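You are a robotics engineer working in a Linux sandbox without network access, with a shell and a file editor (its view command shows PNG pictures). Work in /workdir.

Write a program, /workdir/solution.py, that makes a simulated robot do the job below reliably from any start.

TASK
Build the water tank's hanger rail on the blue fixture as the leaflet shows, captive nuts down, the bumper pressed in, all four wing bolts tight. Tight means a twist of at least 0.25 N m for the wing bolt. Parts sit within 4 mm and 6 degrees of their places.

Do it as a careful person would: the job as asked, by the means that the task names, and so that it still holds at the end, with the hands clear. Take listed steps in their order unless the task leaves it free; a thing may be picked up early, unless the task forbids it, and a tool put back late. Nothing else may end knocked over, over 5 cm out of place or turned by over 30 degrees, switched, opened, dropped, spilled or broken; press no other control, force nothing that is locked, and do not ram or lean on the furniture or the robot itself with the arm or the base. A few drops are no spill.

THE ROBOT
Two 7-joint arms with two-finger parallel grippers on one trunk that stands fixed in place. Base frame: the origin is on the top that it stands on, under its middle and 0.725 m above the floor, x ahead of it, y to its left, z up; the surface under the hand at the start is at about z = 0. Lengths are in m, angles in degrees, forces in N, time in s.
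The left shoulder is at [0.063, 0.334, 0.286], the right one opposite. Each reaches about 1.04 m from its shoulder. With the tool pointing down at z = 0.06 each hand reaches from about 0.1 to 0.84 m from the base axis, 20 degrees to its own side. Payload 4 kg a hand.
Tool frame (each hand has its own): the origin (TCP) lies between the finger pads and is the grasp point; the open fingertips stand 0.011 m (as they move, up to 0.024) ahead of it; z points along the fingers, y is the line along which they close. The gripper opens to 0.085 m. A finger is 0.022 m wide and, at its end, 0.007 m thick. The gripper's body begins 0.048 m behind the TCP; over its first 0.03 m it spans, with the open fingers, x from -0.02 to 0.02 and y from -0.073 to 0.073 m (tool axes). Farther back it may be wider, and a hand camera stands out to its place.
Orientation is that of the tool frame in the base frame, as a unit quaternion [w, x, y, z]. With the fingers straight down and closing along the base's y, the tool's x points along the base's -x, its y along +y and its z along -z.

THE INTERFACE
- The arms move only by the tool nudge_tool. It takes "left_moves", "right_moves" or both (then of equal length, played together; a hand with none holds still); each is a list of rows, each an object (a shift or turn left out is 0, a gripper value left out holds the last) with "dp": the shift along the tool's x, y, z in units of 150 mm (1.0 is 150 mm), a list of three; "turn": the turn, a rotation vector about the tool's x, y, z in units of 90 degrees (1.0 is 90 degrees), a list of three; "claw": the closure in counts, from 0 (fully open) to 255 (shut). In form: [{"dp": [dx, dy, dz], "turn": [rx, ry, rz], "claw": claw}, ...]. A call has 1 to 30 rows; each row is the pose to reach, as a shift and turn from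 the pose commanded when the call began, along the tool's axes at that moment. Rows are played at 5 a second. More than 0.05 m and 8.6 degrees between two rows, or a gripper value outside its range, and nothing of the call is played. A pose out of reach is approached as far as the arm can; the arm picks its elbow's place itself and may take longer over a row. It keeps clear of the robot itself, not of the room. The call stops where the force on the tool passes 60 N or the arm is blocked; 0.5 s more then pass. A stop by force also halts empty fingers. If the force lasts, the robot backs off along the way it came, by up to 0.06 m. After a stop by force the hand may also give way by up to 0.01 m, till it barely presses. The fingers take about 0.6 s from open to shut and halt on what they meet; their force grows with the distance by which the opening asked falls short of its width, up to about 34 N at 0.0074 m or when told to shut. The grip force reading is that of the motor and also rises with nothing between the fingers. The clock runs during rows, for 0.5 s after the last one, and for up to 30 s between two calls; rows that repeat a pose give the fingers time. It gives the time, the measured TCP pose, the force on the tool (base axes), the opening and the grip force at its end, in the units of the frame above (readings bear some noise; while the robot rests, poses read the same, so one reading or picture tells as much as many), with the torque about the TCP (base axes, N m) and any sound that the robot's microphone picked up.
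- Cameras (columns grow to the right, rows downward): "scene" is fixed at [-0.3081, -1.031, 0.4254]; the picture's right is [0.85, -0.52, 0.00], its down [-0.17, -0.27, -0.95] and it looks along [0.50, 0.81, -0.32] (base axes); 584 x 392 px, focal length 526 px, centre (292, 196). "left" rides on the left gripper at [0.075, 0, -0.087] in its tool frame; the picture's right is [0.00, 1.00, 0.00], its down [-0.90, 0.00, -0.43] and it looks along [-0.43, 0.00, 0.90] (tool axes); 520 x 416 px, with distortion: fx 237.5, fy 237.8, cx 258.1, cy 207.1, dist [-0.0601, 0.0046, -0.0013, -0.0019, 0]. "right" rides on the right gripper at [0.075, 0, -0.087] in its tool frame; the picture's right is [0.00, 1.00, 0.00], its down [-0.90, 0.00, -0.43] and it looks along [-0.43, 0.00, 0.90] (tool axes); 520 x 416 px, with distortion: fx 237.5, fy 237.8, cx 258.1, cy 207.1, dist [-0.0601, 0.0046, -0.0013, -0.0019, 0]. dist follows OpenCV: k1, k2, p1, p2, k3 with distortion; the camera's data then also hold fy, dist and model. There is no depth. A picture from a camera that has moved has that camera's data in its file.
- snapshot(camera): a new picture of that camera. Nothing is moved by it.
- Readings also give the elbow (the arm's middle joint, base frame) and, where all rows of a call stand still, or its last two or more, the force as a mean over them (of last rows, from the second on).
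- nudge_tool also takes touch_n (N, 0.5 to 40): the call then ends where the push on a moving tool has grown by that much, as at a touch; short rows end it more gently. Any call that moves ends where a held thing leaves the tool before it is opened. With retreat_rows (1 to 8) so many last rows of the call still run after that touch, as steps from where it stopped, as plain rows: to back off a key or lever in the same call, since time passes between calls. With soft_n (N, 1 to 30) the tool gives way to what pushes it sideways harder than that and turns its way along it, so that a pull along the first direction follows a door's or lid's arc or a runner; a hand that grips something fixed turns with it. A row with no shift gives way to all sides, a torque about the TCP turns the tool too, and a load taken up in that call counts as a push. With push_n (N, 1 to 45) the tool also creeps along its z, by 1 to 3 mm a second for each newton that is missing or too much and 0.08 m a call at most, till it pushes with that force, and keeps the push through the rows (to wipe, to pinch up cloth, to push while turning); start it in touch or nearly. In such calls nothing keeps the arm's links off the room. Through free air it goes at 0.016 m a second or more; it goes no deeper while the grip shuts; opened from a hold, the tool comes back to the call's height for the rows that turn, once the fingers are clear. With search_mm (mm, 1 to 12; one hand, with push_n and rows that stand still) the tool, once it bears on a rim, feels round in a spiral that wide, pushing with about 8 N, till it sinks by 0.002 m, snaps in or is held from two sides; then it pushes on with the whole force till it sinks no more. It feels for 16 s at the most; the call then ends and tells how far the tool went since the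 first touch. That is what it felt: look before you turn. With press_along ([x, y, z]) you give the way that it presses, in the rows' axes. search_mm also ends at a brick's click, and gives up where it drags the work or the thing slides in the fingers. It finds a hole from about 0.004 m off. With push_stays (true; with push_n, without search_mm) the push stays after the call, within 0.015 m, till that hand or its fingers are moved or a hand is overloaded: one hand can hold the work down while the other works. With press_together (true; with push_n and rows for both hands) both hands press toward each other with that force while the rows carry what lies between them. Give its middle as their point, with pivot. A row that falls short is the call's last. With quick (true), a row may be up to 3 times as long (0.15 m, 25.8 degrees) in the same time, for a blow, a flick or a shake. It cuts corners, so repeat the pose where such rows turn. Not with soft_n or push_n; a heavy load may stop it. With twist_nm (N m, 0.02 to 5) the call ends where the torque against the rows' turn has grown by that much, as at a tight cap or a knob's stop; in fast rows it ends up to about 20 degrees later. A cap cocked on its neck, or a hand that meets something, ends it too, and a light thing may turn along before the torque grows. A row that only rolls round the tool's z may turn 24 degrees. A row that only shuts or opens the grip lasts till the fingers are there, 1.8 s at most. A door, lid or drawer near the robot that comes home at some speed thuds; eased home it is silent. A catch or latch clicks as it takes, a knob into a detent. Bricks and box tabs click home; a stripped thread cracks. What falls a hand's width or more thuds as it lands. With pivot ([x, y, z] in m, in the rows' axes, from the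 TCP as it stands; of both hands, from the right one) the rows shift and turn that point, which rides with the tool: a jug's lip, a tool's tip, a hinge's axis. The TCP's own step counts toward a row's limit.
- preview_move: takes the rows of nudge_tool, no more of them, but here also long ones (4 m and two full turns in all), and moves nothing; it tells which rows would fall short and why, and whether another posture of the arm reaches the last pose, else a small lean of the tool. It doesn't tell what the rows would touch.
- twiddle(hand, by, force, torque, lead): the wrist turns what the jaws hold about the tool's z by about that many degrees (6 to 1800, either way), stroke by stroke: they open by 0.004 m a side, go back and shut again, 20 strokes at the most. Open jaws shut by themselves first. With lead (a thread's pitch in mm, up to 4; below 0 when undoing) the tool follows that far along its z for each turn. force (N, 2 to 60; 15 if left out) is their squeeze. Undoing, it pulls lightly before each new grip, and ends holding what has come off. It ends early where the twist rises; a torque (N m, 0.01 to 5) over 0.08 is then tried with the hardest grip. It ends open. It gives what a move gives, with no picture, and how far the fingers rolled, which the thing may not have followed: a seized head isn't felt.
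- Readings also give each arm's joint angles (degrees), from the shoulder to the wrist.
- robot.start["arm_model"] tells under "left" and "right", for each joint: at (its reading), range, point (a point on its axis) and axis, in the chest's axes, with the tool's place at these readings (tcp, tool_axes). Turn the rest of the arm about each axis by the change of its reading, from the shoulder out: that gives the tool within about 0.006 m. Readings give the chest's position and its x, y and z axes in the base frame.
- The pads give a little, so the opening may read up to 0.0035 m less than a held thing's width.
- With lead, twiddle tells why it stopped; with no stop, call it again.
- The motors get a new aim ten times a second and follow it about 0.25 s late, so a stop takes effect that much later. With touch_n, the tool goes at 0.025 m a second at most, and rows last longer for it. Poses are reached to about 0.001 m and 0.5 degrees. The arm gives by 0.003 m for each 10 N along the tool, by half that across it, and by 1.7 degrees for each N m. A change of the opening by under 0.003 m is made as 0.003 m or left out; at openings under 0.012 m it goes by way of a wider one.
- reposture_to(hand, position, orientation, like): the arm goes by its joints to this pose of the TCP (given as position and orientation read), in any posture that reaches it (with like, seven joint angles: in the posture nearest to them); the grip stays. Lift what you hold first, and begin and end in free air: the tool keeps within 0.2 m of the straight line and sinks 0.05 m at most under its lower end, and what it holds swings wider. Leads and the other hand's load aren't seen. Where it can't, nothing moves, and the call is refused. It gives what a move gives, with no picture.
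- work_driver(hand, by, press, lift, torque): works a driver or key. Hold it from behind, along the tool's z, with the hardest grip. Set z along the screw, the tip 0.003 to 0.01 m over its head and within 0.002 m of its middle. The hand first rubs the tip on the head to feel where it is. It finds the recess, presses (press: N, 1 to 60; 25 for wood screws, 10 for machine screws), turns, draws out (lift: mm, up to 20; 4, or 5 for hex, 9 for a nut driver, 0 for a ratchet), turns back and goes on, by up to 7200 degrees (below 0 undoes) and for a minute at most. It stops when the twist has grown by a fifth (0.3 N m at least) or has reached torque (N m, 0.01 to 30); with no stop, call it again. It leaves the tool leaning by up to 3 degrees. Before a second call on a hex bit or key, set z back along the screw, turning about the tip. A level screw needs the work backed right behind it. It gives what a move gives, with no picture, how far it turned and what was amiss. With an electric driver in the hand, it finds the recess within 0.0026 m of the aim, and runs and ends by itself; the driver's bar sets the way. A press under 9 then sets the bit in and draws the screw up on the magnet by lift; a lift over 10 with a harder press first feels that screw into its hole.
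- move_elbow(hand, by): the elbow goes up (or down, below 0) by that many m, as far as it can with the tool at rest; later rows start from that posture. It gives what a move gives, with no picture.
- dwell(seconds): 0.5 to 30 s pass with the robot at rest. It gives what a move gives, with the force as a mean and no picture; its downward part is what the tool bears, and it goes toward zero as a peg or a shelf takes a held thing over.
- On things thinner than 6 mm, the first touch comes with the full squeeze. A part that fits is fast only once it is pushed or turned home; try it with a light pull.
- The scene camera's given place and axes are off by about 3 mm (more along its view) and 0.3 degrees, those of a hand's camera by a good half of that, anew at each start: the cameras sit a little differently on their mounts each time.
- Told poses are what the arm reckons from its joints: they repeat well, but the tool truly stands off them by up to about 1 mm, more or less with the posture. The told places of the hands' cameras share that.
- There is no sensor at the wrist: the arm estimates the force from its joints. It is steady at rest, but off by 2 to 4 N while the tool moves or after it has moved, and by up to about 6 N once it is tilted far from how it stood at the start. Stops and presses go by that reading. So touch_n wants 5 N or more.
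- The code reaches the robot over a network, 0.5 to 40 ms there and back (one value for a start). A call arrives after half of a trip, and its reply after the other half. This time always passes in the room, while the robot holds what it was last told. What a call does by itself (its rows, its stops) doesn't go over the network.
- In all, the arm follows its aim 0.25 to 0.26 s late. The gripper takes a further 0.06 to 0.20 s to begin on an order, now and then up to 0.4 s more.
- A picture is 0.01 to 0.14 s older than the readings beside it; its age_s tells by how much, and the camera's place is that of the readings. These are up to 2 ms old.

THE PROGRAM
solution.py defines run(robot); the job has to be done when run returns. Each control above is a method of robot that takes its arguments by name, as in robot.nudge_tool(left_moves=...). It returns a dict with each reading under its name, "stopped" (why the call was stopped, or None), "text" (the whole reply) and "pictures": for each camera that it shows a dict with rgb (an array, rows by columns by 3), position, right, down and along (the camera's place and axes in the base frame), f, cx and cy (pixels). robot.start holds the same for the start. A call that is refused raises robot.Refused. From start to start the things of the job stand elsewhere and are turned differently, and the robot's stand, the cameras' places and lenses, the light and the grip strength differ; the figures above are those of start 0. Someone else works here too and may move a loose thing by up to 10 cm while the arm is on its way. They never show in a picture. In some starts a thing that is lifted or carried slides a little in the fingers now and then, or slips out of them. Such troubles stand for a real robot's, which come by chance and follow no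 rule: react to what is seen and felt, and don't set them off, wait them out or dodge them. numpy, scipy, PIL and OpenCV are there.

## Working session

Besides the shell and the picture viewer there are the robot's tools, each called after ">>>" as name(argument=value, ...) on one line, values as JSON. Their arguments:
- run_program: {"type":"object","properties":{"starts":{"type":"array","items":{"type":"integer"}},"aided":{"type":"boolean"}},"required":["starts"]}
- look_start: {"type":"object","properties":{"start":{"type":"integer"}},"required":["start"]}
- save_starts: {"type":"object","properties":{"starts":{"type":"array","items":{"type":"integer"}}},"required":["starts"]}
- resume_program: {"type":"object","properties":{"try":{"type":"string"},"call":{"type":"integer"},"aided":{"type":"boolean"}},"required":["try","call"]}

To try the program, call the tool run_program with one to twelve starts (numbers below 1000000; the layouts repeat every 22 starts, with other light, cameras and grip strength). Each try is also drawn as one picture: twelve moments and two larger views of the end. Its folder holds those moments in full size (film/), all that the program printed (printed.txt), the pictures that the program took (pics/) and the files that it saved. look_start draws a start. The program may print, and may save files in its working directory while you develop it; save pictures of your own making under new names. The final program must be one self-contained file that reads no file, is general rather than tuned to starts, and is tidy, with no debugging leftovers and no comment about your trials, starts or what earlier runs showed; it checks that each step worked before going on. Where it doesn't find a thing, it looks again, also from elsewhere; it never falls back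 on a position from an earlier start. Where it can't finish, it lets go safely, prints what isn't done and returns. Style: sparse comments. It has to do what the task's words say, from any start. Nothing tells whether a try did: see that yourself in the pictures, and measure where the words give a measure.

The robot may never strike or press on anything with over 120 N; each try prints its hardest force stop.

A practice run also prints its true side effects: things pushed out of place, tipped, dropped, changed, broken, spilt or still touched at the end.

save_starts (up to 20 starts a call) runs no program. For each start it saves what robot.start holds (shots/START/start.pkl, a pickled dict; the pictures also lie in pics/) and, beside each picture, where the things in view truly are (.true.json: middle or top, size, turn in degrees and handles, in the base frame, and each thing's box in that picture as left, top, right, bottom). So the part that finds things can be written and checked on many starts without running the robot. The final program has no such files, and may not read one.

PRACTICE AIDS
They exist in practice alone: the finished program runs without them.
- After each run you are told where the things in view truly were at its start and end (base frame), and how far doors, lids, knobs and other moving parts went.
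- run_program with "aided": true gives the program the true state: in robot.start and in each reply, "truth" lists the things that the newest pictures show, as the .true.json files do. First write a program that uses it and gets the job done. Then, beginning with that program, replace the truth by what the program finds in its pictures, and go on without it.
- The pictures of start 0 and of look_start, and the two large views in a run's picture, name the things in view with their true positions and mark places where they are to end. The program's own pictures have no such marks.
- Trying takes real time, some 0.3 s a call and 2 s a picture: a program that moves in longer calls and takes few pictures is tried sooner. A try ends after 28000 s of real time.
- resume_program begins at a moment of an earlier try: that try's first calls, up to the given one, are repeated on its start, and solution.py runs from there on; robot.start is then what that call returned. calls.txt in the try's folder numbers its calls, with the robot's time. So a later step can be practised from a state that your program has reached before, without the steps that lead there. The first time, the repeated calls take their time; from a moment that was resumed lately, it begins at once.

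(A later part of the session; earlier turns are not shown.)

```bash
cd /workdir; ls; ls dev; wc -l dev/*.py; cat dev/mk.sh; ls runs | tail -20
```

```text
dev
pics
runs
shots
show.py
solution.py
start0
base.py
cell.py
debug.py
geo.py
job.py
kin.py
mk.sh
mont.py
motion.py
plan.py
pv.py
shapes.py
solids.py
tp.py
tv.py
vision.py
xbase.py
   56 dev/base.py
  182 dev/cell.py
   89 dev/debug.py
   37 dev/geo.py
  235 dev/job.py
  156 dev/kin.py
   12 dev/mont.py
  250 dev/motion.py
  146 dev/plan.py
    7 dev/pv.py
  147 dev/shapes.py
   90 dev/solids.py
   59 dev/tp.py
   65 dev/tv.py
  248 dev/vision.py
   44 dev/xbase.py
 1823 total
#!/bin/bash
cd /workdir; cat dev/{kin,solids,shapes,vision,motion,plan,cell,job,debug}.py "$@" > solution.py; python3 -c "
import solution" && rm -rf __pycache__
010_start8
011_start20
011_start21
012_start20
012_start21
013_start21
014_start21
015_start21
016_start21
017_start21
018_start10
019_start0
019_start1
019_start2
019_start3
019_start4
019_start5
020_start2
021_start2
022_start2
```

```bash
cd /workdir/dev; cat kin.py solids.py shapes.py
```

```text
import collections
import copy
import functools
import itertools
import math

import cv2
import numpy as np
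from scipy.optimize import linear_sum_assignment
from scipy.spatial.transform import Rotation

HANDS = ('left', 'right')
UP = np.array([0.0, 0.0, 1.0])


# ---------------------------------------------------------------- poses

def pose(p=(0, 0, 0), R=None):
    T = np.eye(4)
    T[:3, 3] = p
    if R is not None:
        T[:3, :3] = R
    return T


def turn(axis, deg):
    return Rotation.from_euler(axis, deg, degrees=True).as_matrix()


def flat(x, y, z, yaw):
    return pose((x, y, z), turn('z', yaw))


def inv(T):
    return pose(-T[:3, :3].T @ T[:3, 3], T[:3, :3].T)


def apply(T, pts):
    return np.asarray(pts, float) @ T[:3, :3].T + T[:3, 3]


def shifted(T, d):
    return pose(T[:3, 3] + d, T[:3, :3])


def yaw_of(T):
    return math.degrees(math.atan2(T[1, 0], T[0, 0]))


def tilt_of(T):
    return math.degrees(math.acos(np.clip(T[2, 2], -1, 1)))


def rotvec(R):
    return Rotation.from_matrix(R).as_rotvec()


def twist(v):
    return pose(v[:3], Rotation.from_rotvec(v[3:]).as_matrix())


def gap(A, B):
    return (float(np.linalg.norm(A[:3, 3] - B[:3, 3])),
            math.degrees(np.linalg.norm(rotvec(A[:3, :3].T @ B[:3, :3]))))


def between(A, B, t):
    R = A[:3, :3] @ Rotation.from_rotvec(t * rotvec(A[:3, :3].T @ B[:3, :3])).as_matrix()
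    return pose(A[:3, 3] + t * (B[:3, 3] - A[:3, 3]), R)


def wrap(deg, period=360.0):
    return (deg + period / 2) % period - period / 2


def pointing_down(yaw, lean=0.0):
    """Tool axes: fingers down, the camera toward `yaw`; a lean above 0 lifts the camera's side."""
    return turn('z', yaw) @ np.diag([1.0, -1.0, -1.0]) @ turn('y', lean)


# ---------------------------------------------------------------- kinematics

class Chain:
    """One arm as a product of turns about its joint axes, for many postures at once."""

    def __init__(self, model, chest):
        self.axis = np.array(model['axis'], float) @ chest[:3, :3].T
        self.axis /= np.linalg.norm(self.axis, axis=1)[:, None]
        self.point = apply(chest, model['point'])
        u, _, vt = np.linalg.svd(np.array(model['tool_axes'], float).T)
        self.tool = chest @ pose(model['tcp'], u @ vt)
        self.limits = np.array(model['range'], float)
        frames = self.frames(-np.array([model['at']], float))[0]
        self.axis = np.einsum('jab,jb->ja', frames[:, :3, :3], self.axis)
        self.point = np.einsum('jab,jb->ja', frames[:, :3, :3], self.point) + frames[:, :3, 3]
        self.tool = frames[6] @ self.tool
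        self.shoulder = np.array([*self.point[0, :2], self.point[1, 2]])
        self.upper = self.point[3, 2] - self.point[1, 2]
        self.fore = self.point[5, 2] - self.point[3, 2]
        self.hand = self.tool[2, 3] - self.point[5, 2]

    def frames(self, q):
        a = np.radians(q)[..., None, None]
        K = np.cross(np.eye(3), self.axis[:, None])
        R = np.eye(3) + np.sin(a) * K + (1 - np.cos(a)) * (K @ K)
        F = np.zeros(q.shape + (4, 4))
        F[..., :3, :3] = R
        F[..., :3, 3] = self.point - np.einsum('njab,jb->nja', R, self.point)
        F[..., 3, 3] = 1
        for j in range(1, 7):
            F[:, j] = F[:, j - 1] @ F[:, j]
        return F

    def forward(self, q):
        """Tool poses, and the joints' points and axes."""
        F = self.frames(np.atleast_2d(np.asarray(q, float)))
        points = np.einsum('njab,jb->nja', F[..., :3, :3], self.point) + F[..., :3, 3]
        return F[:, 6] @ self.tool, points, np.einsum('njab,jb->nja', F[..., :3, :3], self.axis)

    def seeds(self, T, flip):
        """Elbow-up postures of the ideal arm; `flip` (1 or -1) is the way the wrist bends."""
        w = T[:, :3, 3] - self.hand * T[:, :3, 2] - self.shoulder
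        d = np.clip(np.linalg.norm(w, axis=1), 0.2, self.upper + self.fore - 0.003)
        bend = np.arccos((d ** 2 - self.upper ** 2 - self.fore ** 2) / (2 * self.upper * self.fore))
        lift = np.arccos((d ** 2 + self.upper ** 2 - self.fore ** 2) / (2 * self.upper * d))
        q = np.zeros((len(T), 7))
        q[:, 0] = np.arctan2(w[:, 1], w[:, 0]) * self.axis[0, 2]
        q[:, 1] = (np.arctan2(np.hypot(w[:, 0], w[:, 1]), w[:, 2]) - lift) * self.axis[1, 1]
        q[:, 3] = bend * self.axis[3, 1]
        W = self.frames(np.degrees(q))[:, 3, :3, :3].transpose(0, 2, 1) @ T[:, :3, :3] @ self.tool[:3, :3].T
        q[:, 4] = np.arctan2(flip * W[:, 1, 2], flip * W[:, 0, 2]) * self.axis[4, 2]
        q[:, 5] = flip * np.arccos(np.clip(W[:, 2, 2], -1, 1)) * self.axis[5, 1]
        q[:, 6] = np.arctan2(flip * W[:, 2, 1], -flip * W[:, 2, 0]) * self.axis[6, 2]
        return np.degrees(q)

    def solve(self, T, q, rounds=8):
        """Postures near q that reach the poses T, and which of them do."""
        q = np.array(q, float)
        for _ in range(rounds + 1):
            now, points, axes = self.forward(q)
            spin = Rotation.from_matrix(T[:, :3, :3] @ now[:, :3, :3].transpose(0, 2, 1)).as_rotvec()
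            err = np.concatenate([T[:, :3, 3] - now[:, :3, 3], 0.3 * spin], 1)
            miss = np.linalg.norm(err, axis=1)
            if miss.max() < 2e-4:
                break
            J = np.concatenate([np.cross(axes, now[:, None, :3, 3] - points), 0.3 * axes], 2)
            step = J @ np.linalg.solve(J.transpose(0, 2, 1) @ J + 1e-4 * np.eye(6), err[..., None])
            step = np.degrees(step[..., 0])
            q += step * np.minimum(1, 20 / (np.abs(step).max(1) + 1e-9))[:, None]
        return q, miss < 1e-3

    def slack(self, q):
        """Degrees to spare before a joint's stop; the stretched elbow counts as a stop."""
        room = np.minimum(q - self.limits[:, 0], self.limits[:, 1] - q)
        room[..., 3] = np.minimum(3 * (self.limits[3, 1] - q[..., 3]), q[..., 3] - 10)
        return room.min(-1)


# ---------------------------------------------------------------- solids

def box(x, y, z):
    """A box as (pose, half sizes), from its spans in millimetres."""
    span = np.array([x, y, z], float) / 1000
    return pose(span.mean(1)), np.abs(span[:, 1] - span[:, 0]) / 2


def moved(T, boxes, grow=0.0):
    return [(T @ B, half + grow) for B, half in boxes]


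def stack(boxes):
    return np.array([B for B, _ in boxes]), np.array([half for _, half in boxes])


def corners(B, half):
    return apply(B, np.array(list(itertools.product((-1, 1), repeat=3))) * half)


def ball_gaps(centres, radii, B, half):
    """Distances between balls (..., n) and boxes (..., m), as (..., n, m)."""
    d = centres[..., :, None, :] - B[..., None, :, :3, 3]
    local = np.abs(np.einsum('...nma,...mab->...nmb', d, B[..., :3, :3])) - half
    return np.linalg.norm(np.maximum(local, 0), axis=-1) + np.minimum(local.max(-1), 0) - radii[:, None]


def box_gaps(A, a, B, b):
    """Separation of pairs of boxes, by the widest gap along a separating axis."""
    R = A[:, :3, :3].transpose(0, 2, 1) @ B[:, :3, :3]
    t = np.einsum('na,nab->nb', B[:, :3, 3] - A[:, :3, 3], A[:, :3, :3])
    cols = R.transpose(0, 2, 1)
    crossed = np.cross(np.eye(3)[None, :, None], cols[:, None]).reshape(len(A), 9, 3)
    axes = np.concatenate([np.broadcast_to(np.eye(3), R.shape), cols, crossed], 1)
    size = np.linalg.norm(axes, axis=2)
    reach = (np.abs(axes) * a[:, None]).sum(2) + (np.abs(axes @ R) * b[:, None]).sum(2)
    wide = (np.abs((axes * t[:, None]).sum(2)) - reach) / np.maximum(size, 1e-3)
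    return np.where(size > 1e-3, wide, -1).max(1)


def crossings(eye, points, B, half):
    """Where the rays from the eye to points (at 1) enter and leave each box; they miss it where enter > leave."""
    start = np.einsum('ma,mab->mb', eye - B[:, :3, 3], B[:, :3, :3])
    ray = np.einsum('na,mab->nmb', points - eye, B[:, :3, :3]) + 1e-9
    near, far = (-half - start) / ray, (half - start) / ray
    return np.minimum(near, far).max(2), np.maximum(near, far).min(2)


def tip_ahead(width):
    """How far the fingertips stand ahead of the TCP at this opening."""
    return math.sqrt(0.05715 ** 2 - (width / 2 - 0.0052) ** 2) - 0.0323


def finger_boxes(width):
    """Pad ends, pads, knuckles, links and palm in the tool frame."""
    w, t = 500 * width, 1000 * tip_ahead(width)
    spans = [(11, w, w + 7.5, t - 7, t), (11, w, w + 13.5, t - 38, t - 6),
             (15, w + 1, w + 32, -50, t - 37), (19.5, min(w, 8), w + 14, -60, t - 39)]
    out = [box((-x, x), (s * y0, s * y1), (z0, z1)) for x, y0, y1, z0, z1 in spans for s in (1, -1)]
    return out + [box((-20, 20), (-max(68, w + 32), max(68, w + 32)), (-100, -48))]


CAMERA = pose((0.075, 0, -0.087), turn('y', -25.5) @ turn('z', 90))
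HAND_BODY = [(CAMERA @ pose((0, 0, -0.013)), np.array([0.016, 0.016, 0.012])),
             box((36, 68), (-6, 6), (-128, -104)), box((30, 83), (-47, 47), (-166, -142)),
             box((-56, -28), (-16, 16), (-123, -82)), box((-32, 32), (-32, 32), (-150, -100))]
POLE = [box((-95, 78), (-28, 28), (70, 118)), box((-50, 50), (-50, 50), (0, 75)),
        (pose((-0.085, 0, 0.46), turn('y', -13.5)), np.array([0.022, 0.022, 0.37])),
        box((-230, -70), (-100, 100), (720, 980))]


def hand_boxes(width):
    """The hand with the room that each piece of it should be left."""
    fingers = finger_boxes(width)
    same = np.eye(4)
    return (moved(same, fingers[:2], 0.0004) + moved(same, fingers[2:4], 0.001)
            + moved(same, fingers[4:], 0.003) + moved(same, HAND_BODY, 0.006))


def link_balls(points, tool):
    """Balls along an arm: four for its column and shoulder, then the moving links."""
    foot = points[:, 0] * [1, 1, 0]
    spec = [(foot, points[:, 1], (0.1, 0.32, 0.54, 0.76), 0.052), (points[:, 1], points[:, 1], (0,), 0.068),
            (points[:, 1], points[:, 3], (0.2, 0.35, 0.5, 0.65, 0.8), 0.054), (points[:, 3], points[:, 3], (0,), 0.068),
            (points[:, 3], points[:, 5], (0.2, 0.4, 0.6, 0.8), 0.048), (points[:, 5], points[:, 5], (0,), 0.056),
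            (points[:, 5], tool[:, :3, 3], (0.15, 0.3, 0.45, 0.57), 0.043)]
    centres = np.stack([a + t * (b - a) for a, b, ts, _ in spec for t in ts], 1)
    return centres, np.array([r for _, _, ts, r in spec for _ in ts])


# ---------------------------------------------------------------- shapes
# An edge sample is four rows: its place, the normals of the two faces that meet
# there, and a flag for rims, which count also where they are no outline.

def samples(places, first, second, rim=False):
    places = np.array(places, float) / 1000
    return np.stack(np.broadcast_arrays(places, first, second, np.full(3, float(rim))), 1)


def prism(outline, z0, z1, step=3.0, rim=False):
    """Edges of an upright prism whose outline (mm) runs counter-clockwise."""
    points = np.array(outline, float)
    sides = np.roll(points, -1, 0) - points
    lengths = np.linalg.norm(sides, axis=1)
    normals = np.c_[sides[:, 1], -sides[:, 0], 0 * lengths] / lengths[:, None]
    heights = np.arange(z0 + step / 2, z1, step)
    out = []
    for k, (p, side, length) in enumerate(zip(points, sides, lengths)):
        n = max(1, round(length / step))
        xy = p + (np.arange(n)[:, None] + 0.5) / n * side
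        out += [samples(np.c_[xy, np.full(n, z1)], UP, normals[k], rim),
                samples(np.c_[xy, np.full(n, z0)], -UP, normals[k]),
                samples(np.c_[np.tile(p, (len(heights), 1)), heights], normals[k - 1], normals[k])]
    return np.concatenate(out)


def slab(x, y, z0, z1, step=3.0, rim=False):
    return prism([(x, y), (-x, y), (-x, -y), (x, -y)], z0, z1, step, rim)


def circle(r, n, x=0.0, y=0.0):
    a = np.arange(n) * 2 * np.pi / n
    return np.c_[x + r * np.cos(a), y + r * np.sin(a)]


def hole(x, y, r, z0, z1):
    """A hole that is seen through; one with no depth stands for a dark hole's rim."""
    edges = prism(circle(r, int(8 + 2 * r), x, y)[::-1], z0, z1, 100, z0 == z1)
    return edges[edges[:, 1, 2] > 0] if z0 == z1 else edges


def lathe(profile, n=32):
    """Edges of a turned solid; its profile (r, z in mm) runs from the bottom to the top."""
    profile = np.array(profile, float)
    along = np.diff(profile, axis=0)
    faces = np.vstack([(0, -1), along[:, ::-1] * (1, -1) / np.linalg.norm(along, axis=1)[:, None], (0, 1)])

    def spun(rz, shift=0.0):
        a = (np.arange(n) + shift) * 2 * np.pi / n
        return np.c_[rz[0] * np.cos(a), rz[0] * np.sin(a), np.full(n, rz[1])]

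    out = []
    for k, point in enumerate(profile):
        cap, side = sorted(faces[k:k + 2], key=lambda f: -abs(f[1]))
        out.append(samples(spun(point), spun(cap), spun(side)))
    for point, side, face in zip(profile, along, faces[1:]):
        count = round(np.linalg.norm(side) / 2)
        out += [samples(spun(point + (k + 0.5) / count * side), spun(face, -0.5), spun(face, 0.5))
                for k in range(count)]
    return np.concatenate(out)


def placed(T, edges):
    out = edges.copy()
    out[:, :3] = edges[:, :3] @ T[:3, :3].T
    out[:, 0] += T[:3, 3]
    return out


def ramp(value, low, high):
    return np.clip((value - low) / (high - low), 0, 1)


def tint(rgb, hue, spread, least):
    """How well colours agree with a hue (degrees) of at least some strength."""
    u, v = rgb[..., 0] - rgb[..., 1], rgb[..., 1] - rgb[..., 2]
    off = np.abs(wrap(np.degrees(np.arctan2(v, u)) - hue))
    return ramp(off, 1.4 * spread, 0.7 * spread) * ramp(chroma(rgb), 0.6 * least, 1.2 * least)


def chroma(rgb):
    return (rgb.max(-1) - rgb.min(-1)) / (rgb.mean(-1) + 0.08)


COLOURS = {
    'blue': lambda rgb: tint(rgb, -117, 30, 0.25),
    'red': lambda rgb: tint(rgb, 6, 16, 0.3),
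    'brass': lambda rgb: tint(rgb, 85, 22, 0.25),
    'wood': lambda rgb: tint(rgb, 50, 14, 0.25),
    'black': lambda rgb: ramp(rgb.max(-1), 0.52, 0.36) * ramp(chroma(rgb), 0.45, 0.3),
    'grey': lambda rgb: ramp(chroma(rgb), 0.36, 0.2),
    'ivory': lambda rgb: ramp(chroma(rgb), 0.36, 0.2) * ramp(rgb.mean(-1), 0.35, 0.55),
}


class Kind:
    """A kind of thing. Its frame lies in the face that it is seated on, x along its length."""

    def __init__(self, name, colour, edges, boxes, face, holes=(), rest=0.0, period=180, least=0.75):
        self.name, self.colour, self.edges, self.boxes = name, COLOURS[colour], np.concatenate(edges), boxes
        self.face, self.holes, self.rest, self.period, self.least = face, holes, rest / 1000, period, least


NESTS = (-135, -45, 45, 135)
SLOTS = (-81, -27, 27, 81)
PINS = ((-102, -11), (-78, 11), (78, -11), (102, 11))
STRIP_HOLES = ((-45, 0, 7.7), (45, 0, 7.7), (-12, -11, 3.7), (12, 11, 3.7))
RAIL_HOLES = [(x, 0, 6) for x in NESTS] + [(x, y, 3.5) for x, y in PINS] + [(0, 0, 4.2)]
WING = [(6, 4), (12, 7), (17, 12), (19.5, 18), (18.5, 23), (14.5, 25), (10.5, 23.5), (7, 18.5), (4.5, 14)]
WING_EDGES = placed(pose(R=turn('x', 90)), prism(WING, -2.2, 2.2, 2))

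FIXTURE = Kind('fixture', 'blue',
               [slab(190, 45, 0, 6, 5)] + [hole(x, 0, 10.25, 38, 38) for x in NESTS],
               [box((-190, 190), (-45, 45), (0, 6)), box((-172, 172), (-17, 17), (0, 41))]
               + [box((x - 3, x + 3), (y - 3, y + 3), (0, 68)) for x, y in PINS], (190, 45, 6))
RACK = Kind('rack', 'wood', [slab(85, 70, 0, 5)],
            [box((-85, 85), (-70, 70), (0, 6))]
            + [box((x - 3.5, x + 3.5), (-66, 66), (0, 25)) for x in (-65, -25, 25, 65)], (85, 70, 10), least=0.5)
BOARD = Kind('board', 'wood', [slab(99, 54, 0, 30)], [box((-99, 99), (-54, 54), (0, 30))], (99, 54, 30))
BLOCK = Kind('block', 'wood', [slab(22.5, 22.5, 0, 16)], [box((-23, 23), (-23, 23), (0, 16))],
             (22.5, 22.5, 16), [(0, 0, 13)], period=90)
CARTONS = [Kind('carton', 'wood', [slab(x, 75, 0, 100, 6)], [box((-x, x), (-75, 75), (0, 100))], (x, 75, 100))
           for x in (110, 130)]
EASEL = pose((0, 0, 0.003), turn('x', 60))
LEAFLET = Kind('leaflet', 'ivory', [placed(EASEL @ pose((0, 0.15, 0)), slab(200, 150, -3, 0, 6))],
               moved(EASEL, [box((-208, 208), (0, 310), (-60, 6))]), None)
PLATE = Kind('anchor plate', 'grey', [slab(29, 20, 0, 5, 2), hole(0, 0, 5, 5, 5)],
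             [box((-29, 29), (-20, 20), (0, 5)), box((-9, 9), (-9, 9), (-12.5, 0))], (29, 20, 5), rest=25, least=0.55)
RAIL = Kind('rail', 'red', [slab(170, 25, -15, 3, 4)] + [hole(*h, 3, 3) for h in RAIL_HOLES],
            [box((-170, 170), (-25, 25), (-15, 3))], (170, 25, 3), rest=15)
BUMPER = Kind('bumper', 'black', [lathe([(12, 0), (12, 11), (11, 13.8), (8.5, 15)])],
              [box((-12, 12), (-12, 12), (0, 15)), box((-4, 4), (-4, 4), (-5, 0))], (12, None, 10),
              rest=16, period=0)
PAD = Kind('pad', 'black', [slab(66, 20, 0, 8)] + [hole(*h, 0, 8) for h in STRIP_HOLES[:2]],
           [box((-66, 66), (-20, 20), (0, 8))], (66, 20, 8), STRIP_HOLES[:2])
BRACKET = Kind('bracket', 'brass', [slab(66, 20, 0, 4)] + [hole(*h, 0, 4) for h in STRIP_HOLES],
               [box((-66, 66), (-20, 20), (0, 4)), box((-2, 2), (-20, 20), (4, 34))], (66, 20, 4), STRIP_HOLES[:2])
BUSH = Kind('bush', 'ivory', [prism(circle(12, 32), 0, 9, 2, True), hole(0, 0, 5.5, 9, 9)],
            [box((-12, 12), (-12, 12), (0, 9)), box((-7.5, 7.5), (-7.5, 7.5), (-10, 0))], (12, None, 9),
            [(0, 0, 5.5)], rest=30, period=0)
BOLT = Kind('wing bolt', 'grey',
            [lathe([(4, -35), (4, -1)]), lathe([(9.5, 0), (6, 13)]), WING_EDGES,
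             placed(flat(0, 0, 0, 180), WING_EDGES)],
            [box((-19.5, 19.5), (-2.5, 2.5), (4, 25)), box((-9.5, 9.5), (-9.5, 9.5), (0, 13)),
             box((-4, 4), (-4, 4), (-35, 0))], (19.5, 3, 20), rest=41)
```

```bash
cd /workdir/dev; cat vision.py motion.py
```

```text
# ---------------------------------------------------------------- pictures

BOX_WIRE = np.array([np.roll((t, a, b), k) for t in np.linspace(-1, 1, 9)
                     for a in (-1, 1) for b in (-1, 1) for k in range(3)])


class View:
    """A hand camera's picture, with where it was taken from and what the robot hides in it."""

    def __init__(self, picture, arm):
        rgb = picture['rgb'].astype(np.float32)
        if arm.white is None:
            upper = rgb[:len(rgb) // 2].reshape(-1, 3)
            arm.white = np.median(upper[upper.mean(1) >= np.median(upper.mean(1))], 0)
        self.rgb = rgb / arm.white
        self.soft = cv2.GaussianBlur(2 * self.rgb - self.rgb.mean(2, keepdims=True), (0, 0), 0.6)
        self.field = edge_field(self.soft).astype(np.float32)
        u, _, vt = np.linalg.svd(np.array([picture[k] for k in ('right', 'down', 'along')], float).T)
        self.told = pose(picture['position'], u @ vt)
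        self.arm, self.tool = arm, arm.tool
        self.focal = np.array([picture['f'], picture.get('fy', picture['f'])])
        self.centre = np.array([picture['cx'], picture['cy']])
        self.lens = picture.get('dist', np.zeros(5))
        self.clear = np.zeros(rgb.shape[:2], np.float32)
        self.clear[3:-3, 3:-3] = 1
        self.blocks = []
        self.cover(moved(self.tool, finger_boxes(arm.width), 0.001) + moved(np.eye(4), POLE, 0.004))

    @property
    def camera(self):
        return self.told @ self.arm.mount

    def pixels(self, points):
        """Where points in the camera's frame show."""
        xy = np.clip(points[..., :2] / np.maximum(points[..., 2:], 0.005), -2, 2)
        x, y = xy[..., 0], xy[..., 1]
        k1, k2, p1, p2, k3 = self.lens
        r2 = x * x + y * y
        k = 1 + r2 * (k1 + r2 * (k2 + r2 * k3))
        bent = np.stack([x * k + 2 * p1 * x * y + p2 * (r2 + 2 * x * x),
                         y * k + 2 * p2 * x * y + p1 * (r2 + 2 * y * y)], -1)
        return bent * self.focal + self.centre

    def project(self, points):
        return self.pixels(apply(inv(self.camera), points))

    def cover(self, boxes):
        for B, half in boxes:
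            wire = apply(inv(self.camera) @ B, BOX_WIRE * half)
            wire = wire[wire[:, 2] > 0.01]
            if len(wire) > 2:
                cv2.fillConvexPoly(self.clear, cv2.convexHull(np.round(self.pixels(wire)).astype(np.int32)), 0)

    def among(self, boxes):
        """The same view, knowing that these boxes hide what lies in or behind them."""
        view = copy.copy(self)
        view.blocks = moved(inv(self.camera), boxes, -0.0012)
        return view

    @staticmethod
    def pick(image, uv, way=cv2.INTER_LINEAR):
        grid = uv.reshape(-1, uv.shape[-2], 2).astype(np.float32)
        if not grid.size:
            return np.zeros(uv.shape[:-1] + image.shape[2:])
        parts = [cv2.remap(image, grid[k:k + 30000], None, way) for k in range(0, len(grid), 30000)]
        return np.concatenate(parts).reshape(uv.shape[:-1] + image.shape[2:])

    def outline(self, kind, C):
        """The edges of a thing at C (camera frame) that show: places, pixels and outward directions."""
        edges = placed(C, kind.edges)
        first, second = (np.einsum('na,na->n', edges[:, k], edges[:, 0]) < 0 for k in (1, 2))
        shown = np.where(edges[:, 3, 0] > 0, first, first != second) & (edges[:, 0, 2] > 0.03)
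        edges, places = edges[shown], kind.edges[shown, 0]
        own = moved(C, kind.boxes, -0.0015)
        enter, leave = crossings(np.zeros(3), edges[:, 0], *stack(own + self.blocks))
        passed = np.where(np.arange(enter.shape[1]) < len(own), leave, enter)
        shown = ~((enter < leave) & (enter > 0) & (passed < 1)).any(1)
        edges, places = edges[shown], places[shown]
        uv = self.pixels(edges[:, 0])
        along = self.pixels(edges[:, 0] + 0.001 * np.cross(edges[:, 1], edges[:, 2])) - uv
        out = along[:, ::-1] * (1, -1) / (np.linalg.norm(along, axis=1)[:, None] + 1e-9)
        out *= np.sign(((self.pixels(edges[:, 0] + 0.001 * edges[:, 2]) - uv) * out).sum(1))[:, None]
        free = self.pick(self.clear, uv[:, None] + out[:, None] * np.array([[-2], [0], [2]])).min(1, initial=1) > 0.99
        return places[free], uv[free], out[free]

    def match(self, kind, C, reach):
        """For each edge that shows, the nearest strong step in the picture and how much it counts."""
        places, uv, out = self.outline(kind, C)
        offsets = np.arange(-reach - 1, reach + 1.01, 0.5)
        profile = self.pick(self.soft, uv[:, None] + out[:, None] * offsets[:, None], cv2.INTER_CUBIC)
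        step = np.linalg.norm(profile[:, 2:] - profile[:, :-2], axis=2)
        peak = (step[:, 1:-1] >= step[:, :-2]) & (step[:, 1:-1] > step[:, 2:])
        best = (np.sqrt(step[:, 1:-1]) * peak * np.exp(-0.5 * (offsets[2:-2] / reach) ** 2)).argmax(1)
        rows = np.arange(len(best))
        a, b, c = (step[rows, best + k] for k in range(3))
        off = offsets[best + 2] + np.clip(0.25 * (a - c) / np.minimum(a - 2 * b + c, -1e-6), -0.5, 0.5)
        contrast = b / (profile[rows, best + 2].mean(1) + 0.15)
        return places, uv + out * off[:, None], out, peak[rows, best] * ramp(contrast, 0.04, 0.2)

    def plan(self, z, low, high, size):
        """The picture laid flat at height z: colours, where they are seen, and the grid's places."""
        x, y = np.meshgrid(np.arange(low[0], high[0], size), np.arange(low[1], high[1], size))
        places = np.stack([x, y, np.full_like(x, z)], -1)
        uv = self.project(places)
        return self.pick(self.rgb, uv), self.pick(self.clear, uv), places


def fit_edges(kind, views, relate, count, reaches):
    """Fit `count` unknowns, each about 0 +- 1; relate(x) gives the thing in each camera's frame.

    Returns them, the share of the shown edges that were met, and how many edges show.
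    """
    x = np.zeros(count + 1)
    for reach in reaches:
        found = [view.match(kind, C, reach) for view, C in zip(views, relate(x[:-1]))]
        trust = np.concatenate([f[3] for f in found])
        if len(trust) < 8:
            return x[:-1], 0.0, len(trust)

        def misses(x):
            return np.concatenate([((view.pixels(apply(C, places)) - uv) * out).sum(1) + 0.3 * x[-1]
                                   for view, C, (places, uv, out, _) in zip(views, relate(x[:-1]), found)])

        miss = misses(x)
        share = min(1.0, 150 / len(trust))
        J = np.stack([(misses(x + 0.01 * e) - miss) / 0.01 for e in np.eye(len(x))], 1)
        step = np.zeros(len(x))
        for _ in range(4):
            weight = share * trust / (1 + ((miss + J @ step) / (0.3 * reach)) ** 2)
            step = -np.linalg.solve(J.T @ (J * weight[:, None]) + np.eye(len(x)), J.T @ (weight * miss) + x)
        x = x + step
    met = np.minimum(1, 2 * trust) * (np.abs(misses(x)) < 0.9)
    return x[:-1], float(met.mean()), len(trust)


def fit(kind, T, views, spread, reaches=(4, 3, 2, 1.5, 1.5), about=None):
    """Move a thing onto its edges; `spread` is how far it may be off (x, y, z in mm, then degrees).

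    The spread counts in the thing's own frame, or in the frame `about`.
    """
    about = T if about is None else about
    scale = np.array(spread) * np.repeat([0.001, np.pi / 180], 3)
    backs, inner = [inv(view.camera) @ about for view in views], inv(about) @ T

    def relate(x):
        D = twist(x * scale) @ inner
        return [back @ D for back in backs]

    x, met, shown = fit_edges(kind, views, relate, 6, reaches)
    return about @ twist(x * scale) @ inner, met, shown


def hunt(kind, T, views, spans, about=None):
    """The pose near T whose edges agree best with the pictures, from a grid of (span, step) per axis."""
    axes = [np.arange(-(span // step), span // step + 1) * step if span else [0.0] for span, step in spans]
    grid = np.array(list(itertools.product(*axes)))
    turns = Rotation.from_rotvec(np.radians(grid[:, 3:])).as_matrix()
    about = T if about is None else about
    inner = inv(about) @ T
    score, total = np.zeros(len(grid)), 0
    for view in views:
        C = inv(view.camera) @ about
        places, _, out = view.outline(kind, C @ inner)
        keep = slice(None, None, len(places) // 90 + 1)
        angle = 2 * np.arctan2(out[keep, 1], out[keep, 0])
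        uv = view.pixels(apply(C, apply(inner, places[keep]) @ turns.transpose(0, 2, 1) + grid[:, None, :3] / 1000))
        field = view.pick(view.field, uv)
        score += ((field[..., 0] * np.cos(angle) + field[..., 1] * np.sin(angle)) * view.pick(view.clear, uv)).sum(1)
        total += len(angle)
    far = np.linalg.norm(grid / np.maximum(np.abs(grid).max(0), 1), axis=1)
    best = np.argmax(score / max(total, 1) - 0.05 * far)
    return about @ pose(grid[best, :3] / 1000, turns[best]) @ inner


@functools.lru_cache(None)
def stencils(kind, size, yaw):
    """Masks for a thing seen from above: its top face, what lies round it, and its edges' directions."""
    hx, hy, _ = kind.face
    mm = 1000 * size
    n = int((math.hypot(hx, hy or 0) + 10) / mm) + 1
    grid = np.stack(np.meshgrid(*[np.arange(-n, n + 1) * mm] * 2), -1) @ turn('z', yaw)[:2, :2]
    x, y = grid[..., 0], grid[..., 1]
    depth = hx - np.hypot(x, y) if hy is None else np.minimum(hx - np.abs(x), hy - np.abs(y))
    for cx, cy, r in kind.holes:
        depth = np.minimum(depth, np.hypot(x - cx, y - cy) - r)
    inside = ramp(depth, 0, 2) * (1 - 0.85 * ramp(depth, 10, 14))
    around = ramp(depth, 0, -2) * ramp(depth, -10, -7)
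    band = ramp(np.abs(depth), 1.3 * mm, 0.3 * mm)
    angle = 2 * np.arctan2(*np.gradient(depth))
    masks = inside / inside.sum(), around / around.sum(), band * np.cos(angle), band * np.sin(angle)
    return [(mask / (1 if k < 2 else band.sum())).astype(np.float32) for k, mask in enumerate(masks)]


def edge_field(rgb):
    """Edges as vectors of twice their direction, up to 1 long."""
    gx, gy = (cv2.Sobel(rgb, cv2.CV_32F, *d) / 8 for d in ((1, 0), (0, 1)))
    field = np.dstack([(gx * gx - gy * gy).sum(2), 2 * (gx * gy).sum(2)])
    size = np.linalg.norm(field, axis=2) + 1e-9
    return field * (ramp(np.sqrt(size) / (rgb.mean(2) + 0.15), 0.02, 0.12) / size)[..., None]


def spot(kind, view, z, low, high, count):
    """The likeliest places of a thing that lies level at height z, as (score, pose)."""
    hx, hy, top = kind.face
    size = float(np.clip(hx / 20000, 0.001, 0.003))
    edge = math.hypot(hx, hy or 0) / 1000 + 0.012
    rgb, seen, places = view.plan(z + top / 1000, np.array(low) - edge, np.array(high) + edge, size)
    both = np.dstack([kind.colour(rgb) * seen, seen]).astype(np.float32)
    field = (edge_field(rgb) * seen[..., None]).astype(np.float32)
    best, best_yaw = np.zeros(seen.shape), np.zeros(seen.shape)
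    for yaw in np.arange(0, kind.period or 1, min(6, 360 // hx)):
        inside, around, *edges = (cv2.filter2D(image, -1, mask, borderType=cv2.BORDER_CONSTANT) for image, mask in
                                  zip((both, both, field[..., 0], field[..., 1]), stencils(kind, size, yaw)))
        filled = inside[..., 0] / np.maximum(inside[..., 1], 0.75)
        spilt = around[..., 0] / np.maximum(around[..., 1], 0.1)
        score = (filled * (1 + sum(edges) / np.maximum(around[..., 1], 0.75)) - spilt) / 2
        score *= ramp(around[..., 1], 0.4, 0.7)
        best_yaw[score > best] = yaw
        best = np.maximum(best, score)
    best[((places[..., :2] < low) | (places[..., :2] > high)).any(-1)] = 0
    out = []
    while len(out) < count and best.max() > 0.2:
        at = np.unravel_index(best.argmax(), best.shape)
        out.append((float(best[at]), flat(*places[at][:2], z, best_yaw[at])))
        local = np.abs(apply(inv(out[-1][1]), places)[..., :2]) * 1000
        best[(local < 1.5 * np.array([hx, hy or hx])).all(-1)] = 0
    return out


def calibrate(views, T):
    """Fit the fixture's place and how the cameras sit on their mounts; returns the place and the share met."""
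    arms = list({view.arm.name: view.arm for view in views}.values())
    level, loose = np.array([0.005, 0.005, 0, 0, 0, 0.03]), np.repeat([0.0015, 0.002], 3)

    def unpack(x):
        return T @ twist(x[:6] * level), {arm: twist(v * loose) for arm, v in zip(arms, x[6:].reshape(-1, 6))}

    def relate(x):
        where, mounts = unpack(x)
        return [inv(view.told @ mounts[view.arm]) @ where for view in views]

    x, met, _ = fit_edges(FIXTURE, views, relate, 6 + 6 * len(arms), (6, 4, 3, 2, 1.5, 1.5))
    where, mounts = unpack(x)
    for arm in arms:
        arm.mount = mounts[arm]
    return where, met


# ---------------------------------------------------------------- arms

class Trouble(Exception):
    """A step didn't go as planned."""


class Arm:
    """One arm: its readings, its straight and planned moves, and its pictures."""

    def __init__(self, cell, name):
        self.cell, self.robot, self.name = cell, cell.robot, name
        chest = pose(cell.reply['chest position'], np.array(cell.reply['chest axes'], float).T)
        self.chain = Chain(cell.robot.start['arm_model'][name], chest)
        self.mount = np.eye(4)
        self.white = None
        self.held, self.load, self.span = None, [], 0.0
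        self.parked = False

    @property
    def other(self):
        return next(arm for arm in self.cell.arms if arm is not self)

    @property
    def tool(self):
        w, x, y, z = self.cell.reply[self.name + '_orientation']
        return pose(self.cell.reply[self.name + '_position'], Rotation.from_quat([x, y, z, w]).as_matrix())

    @property
    def joints(self):
        return np.array(self.cell.reply[self.name + '_joint angles'], float)

    @property
    def width(self):
        return float(np.clip(self.cell.reply[self.name + '_grip_width'], 0, 0.085))

    @property
    def force(self):
        return np.array(self.cell.reply[self.name + '_ft_force'], float)

    @property
    def torque(self):
        return np.array(self.cell.reply[self.name + '_torque'], float)

    def hold(self, thing, carried, span):
        self.held, self.load, self.span = thing, moved(carried, thing.kind.boxes, 0.003), span

    def release(self, width):
        self.held, self.load = None, []
        self.jaws(width)

    def read(self, reply):
        """Take in a reply; raises Trouble if the fingers have lost what they held."""
        self.cell.reply, self.parked = reply, False
        if self.held and self.width < max(0.0015, self.span - 0.006):
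            thing, self.held, self.load = self.held, None, []
            thing.lost = True
            note('SLIPPED', thing.kind.name, self.tool)
            raise Trouble(f'a {thing.kind.name} slipped from the fingers')
        return reply['stopped']

    def rows(self, poses, claw=None):
        back = inv(self.tool)
        out = []
        for T in poses:
            D = back @ T
            out.append({'dp': (D[:3, 3] / 0.15).tolist(), 'turn': (np.degrees(rotvec(D[:3, :3])) / 90).tolist()})
            if claw is not None:
                out[-1]['claw'] = claw
        return out

    def play(self, rows, **options):
        return self.read(self.robot.nudge_tool(**{self.name + '_moves': rows}, **options))

    def line(self, T, step=0.03, rest=1, width=None, **options):
        """Go straight to T; returns why the move was stopped, if it was."""
        start = self.tool
        far, angle = gap(start, T)
        n = min(30 - rest, max(1, math.ceil(max(far / step, angle / 6))))
        poses = [between(start, T, k / n) for k in range(1, n + 1)] + [T] * rest
        return self.play(self.rows(poses, None if width is None else claw_for(width)), **options)

    def move(self, T, **options):
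        """Go straight to T; raises Trouble if the tool doesn't get there."""
        stopped = self.line(T, **options)
        if gap(self.tool, T)[0] > (0.003 if stopped else 0.006):
            raise Trouble(f'the {self.name} hand fell short: {stopped}')

    def jaws(self, width):
        self.play([{'claw': claw_for(width)}])
        return self.width

    def clearance(self, q, things, width=None, load=None, other=True):
        """Room left around the arm, its hand and its load, for each posture."""
        tool, points, _ = self.chain.forward(q)
        centres, radii = link_balls(points, tool)
        own, links, link_radii = centres[:, :11], centres[:, 5:], radii[5:] + 0.008
        mine = hand_boxes(self.width if width is None else width) + (self.load if load is None else load)
        frames, half = stack(mine)
        hand = tool[:, None] @ frames

        arm = self.other
        far_tool, far_points, _ = arm.chain.forward(arm.joints)
        balls, ball_radii = link_balls(far_points, far_tool)
        balls, ball_radii = (balls[0], ball_radii) if other else (balls[0, :5], ball_radii[:5])
        fixed = things + moved(np.eye(4), POLE, 0.012)
        if other:
            fixed = fixed + moved(far_tool[0], hand_boxes(arm.width) + arm.load, 0.015)
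        B, b = stack(fixed)

        apart = np.linalg.norm(links[:, :, None] - balls, axis=3) - link_radii[:, None] - ball_radii
        room = np.min([ball_gaps(links, link_radii, B, b).min((1, 2)), apart.min((1, 2)) - 0.008,
                       ball_gaps(balls[None], ball_radii + 0.012, hand, half).min((1, 2)),
                       ball_gaps(own, radii[:11] + 0.008, hand, half).min((1, 2))], 0)
        rough = ball_gaps(hand[..., :3, 3], np.linalg.norm(half, axis=1), B, b)
        n, i, j = np.nonzero(rough < 0.02)
        if len(n):
            np.minimum.at(room, n, box_gaps(hand[n, i], half[i], B[j], b[j]))
        return np.minimum(room, 0.02)

    def postures(self, poses):
        """For each pose the two wrist postures, as (postures, whether each is usable)."""
        T = np.array(list(poses) * 2)
        n = len(T) // 2
        q, reached = self.chain.solve(T, np.concatenate([self.chain.seeds(T[:n], 1), self.chain.seeds(T[:n], -1)]))
        q = wrap(q)
        usable = reached & (self.chain.slack(q) > 6) & (np.abs(q[:, 4]) < 125)
        return q.reshape(2, n, 7).swapaxes(0, 1), usable.reshape(2, n).T

    def follow(self, q, poses):
        """The postures near q at these poses, or None where a joint would come to its stop."""
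        path, reached = self.chain.solve(np.array(poses), np.tile(q, (len(poses), 1)), 12)
        return path if reached.all() and self.chain.slack(path).min() > 4 else None

    def route(self, goal):
        """Postures that lead to `goal` over everything on the table."""
        things = self.cell.room() + [self.cell.slab]
        start = self.joints

        def free(a, b):
            t = np.linspace(0, 1, max(4, int(np.abs(b - a).max() / 4)))
            room = self.clearance(a + t[:, None] * (b - a), things)
            return room.min() > min(0.004, room[0] - 0.002, room[-1] - 0.002)

        def raised(q, by):
            path = self.follow(q, [shifted(self.chain.forward(q)[0][0], by * UP)])
            return q if path is None else path[0]

        ways = [[]]
        for by in (0.04, 0.09, 0.16):
            ways += [[raised((start + goal) / 2, by)], [raised(start, by), raised(goal, by)]]
        for shoulder, elbow in ((10, 100), (0, 110), (20, 70), (-10, 110)):
            tucked = [np.array([q[0], shoulder, 0, elbow, 0, 180 - shoulder - elbow, q[6]]) for q in (start, goal)]
            ways += [[(tucked[0] + tucked[1]) / 2], tucked, [raised(start, 0.1), *tucked, raised(goal, 0.1)]]
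        for way in ways:
            chain = [start, *way, goal]
            if all(free(a, b) for a, b in zip(chain, chain[1:])):
                return chain
        return None

    def travel(self, goal):
        """Go by the joints to the posture `goal`."""
        self.rise()
        chain = self.route(goal)
        if chain is None and not self.other.parked:
            self.other.park()
            chain = self.route(goal)
        if chain is None:
            raise Trouble(f'no free way for the {self.name} arm')
        legs = []
        for a, b in zip(chain, chain[1:]):
            tools = self.chain.forward(np.array([a, (a + b) / 2, b]))[0][:, :3, 3]
            n = 1 + int(np.linalg.norm(tools[1] - (tools[0] + tools[2]) / 2) > 0.13)
            legs += [a + (b - a) * k / n for k in range(1, n + 1)]
        for q in legs:
            aim = self.chain.forward(q)[0][0]
            x, y, z, w = Rotation.from_matrix(aim[:3, :3]).as_quat()
            try:
                stopped = self.read(self.robot.reposture_to(hand=self.name, position=aim[:3, 3].tolist(),
                                                            orientation=[w, x, y, z], like=q.tolist()))
            except self.robot.Refused as why:
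                raise Trouble(f'the {self.name} arm refused a move: {why}')
            if stopped:
                raise Trouble(f'the {self.name} arm stopped on its way: {stopped}')

    def headroom(self, T, width=None, load=None):
        """How far the tool has to rise from T to be over everything on the table."""
        mine = hand_boxes(self.width if width is None else width) + (self.load if load is None else load)
        lowest = min(corners(B, half)[:, 2].min() for B, half in moved(T, mine))
        return max(0.0, CLUTTER + 0.012 - lowest)

    def rise(self):
        by = self.headroom(self.tool)
        if by > 0.006:
            return self.line(shifted(self.tool, by * UP), rest=0)

    def go(self, poses, costs=None):
        """Travel to the best of these poses; returns its index."""
        q, usable = self.postures(poses)
        cost = np.abs(q - self.joints).max(2) / 60 + (0 if costs is None else np.array(costs)[:, None])
        things = self.cell.room() + [self.cell.slab]
        tries = 0
        for k in np.argsort(np.where(usable, cost, np.inf), axis=None)[:usable.sum()]:
            i, j = divmod(k, 2)
            if self.clearance(q[i, j], things, other=False)[0] < 0.004:
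                continue
            if not self.other.parked and self.clearance(q[i, j], things)[0] < 0.004:
                self.other.park()
            try:
                self.travel(q[i, j])
                return i
            except Trouble:
                tries += 1
                if tries == 4 or self.load:
                    raise
        raise Trouble(f'the {self.name} arm has no pose to go to')

    def park(self):
        if self.parked:
            return
        side = np.sign(self.chain.shoulder[1])
        angles = (70, 50, 30, 10, -10)
        poses = [pose(self.chain.shoulder + turn('z', side * a) @ (0.3, 0, 0.02), pointing_down(side * a + b))
                 for a in angles for b in (0, 90, -90)]
        was, self.other.parked = self.other.parked, True
        try:
            self.go(poses, [(70 - a) / 5 for a in angles for _ in range(3)])
        finally:
            self.other.parked = was
        self.parked = True

    def view(self, point, height, yaws, leans=(25,)):
        """Take a picture of a point from about this far above it."""
        poses, costs = [], []
        for off, yaw, lean in itertools.product(range(-30, 31, 10), yaws, leans):
            R = pointing_down(yaw + off, lean) @ CAMERA[:3, :3]
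            poses.append(pose(point - height * R[:, 2], R) @ inv(CAMERA))
            costs.append(abs(off) / 10 + abs(lean - leans[0]) / 15)
        self.go(poses, costs)
        self.cell.reply = self.robot.dwell(seconds=0.5)
        return self.look()

    def look(self):
        picture = self.robot.snapshot(camera=self.name)['pictures'][self.name]
        return View(picture, self)


def claw_for(width):
    return int(np.clip(round(255 * (1 - width / 0.0852)), 0, 255))
```

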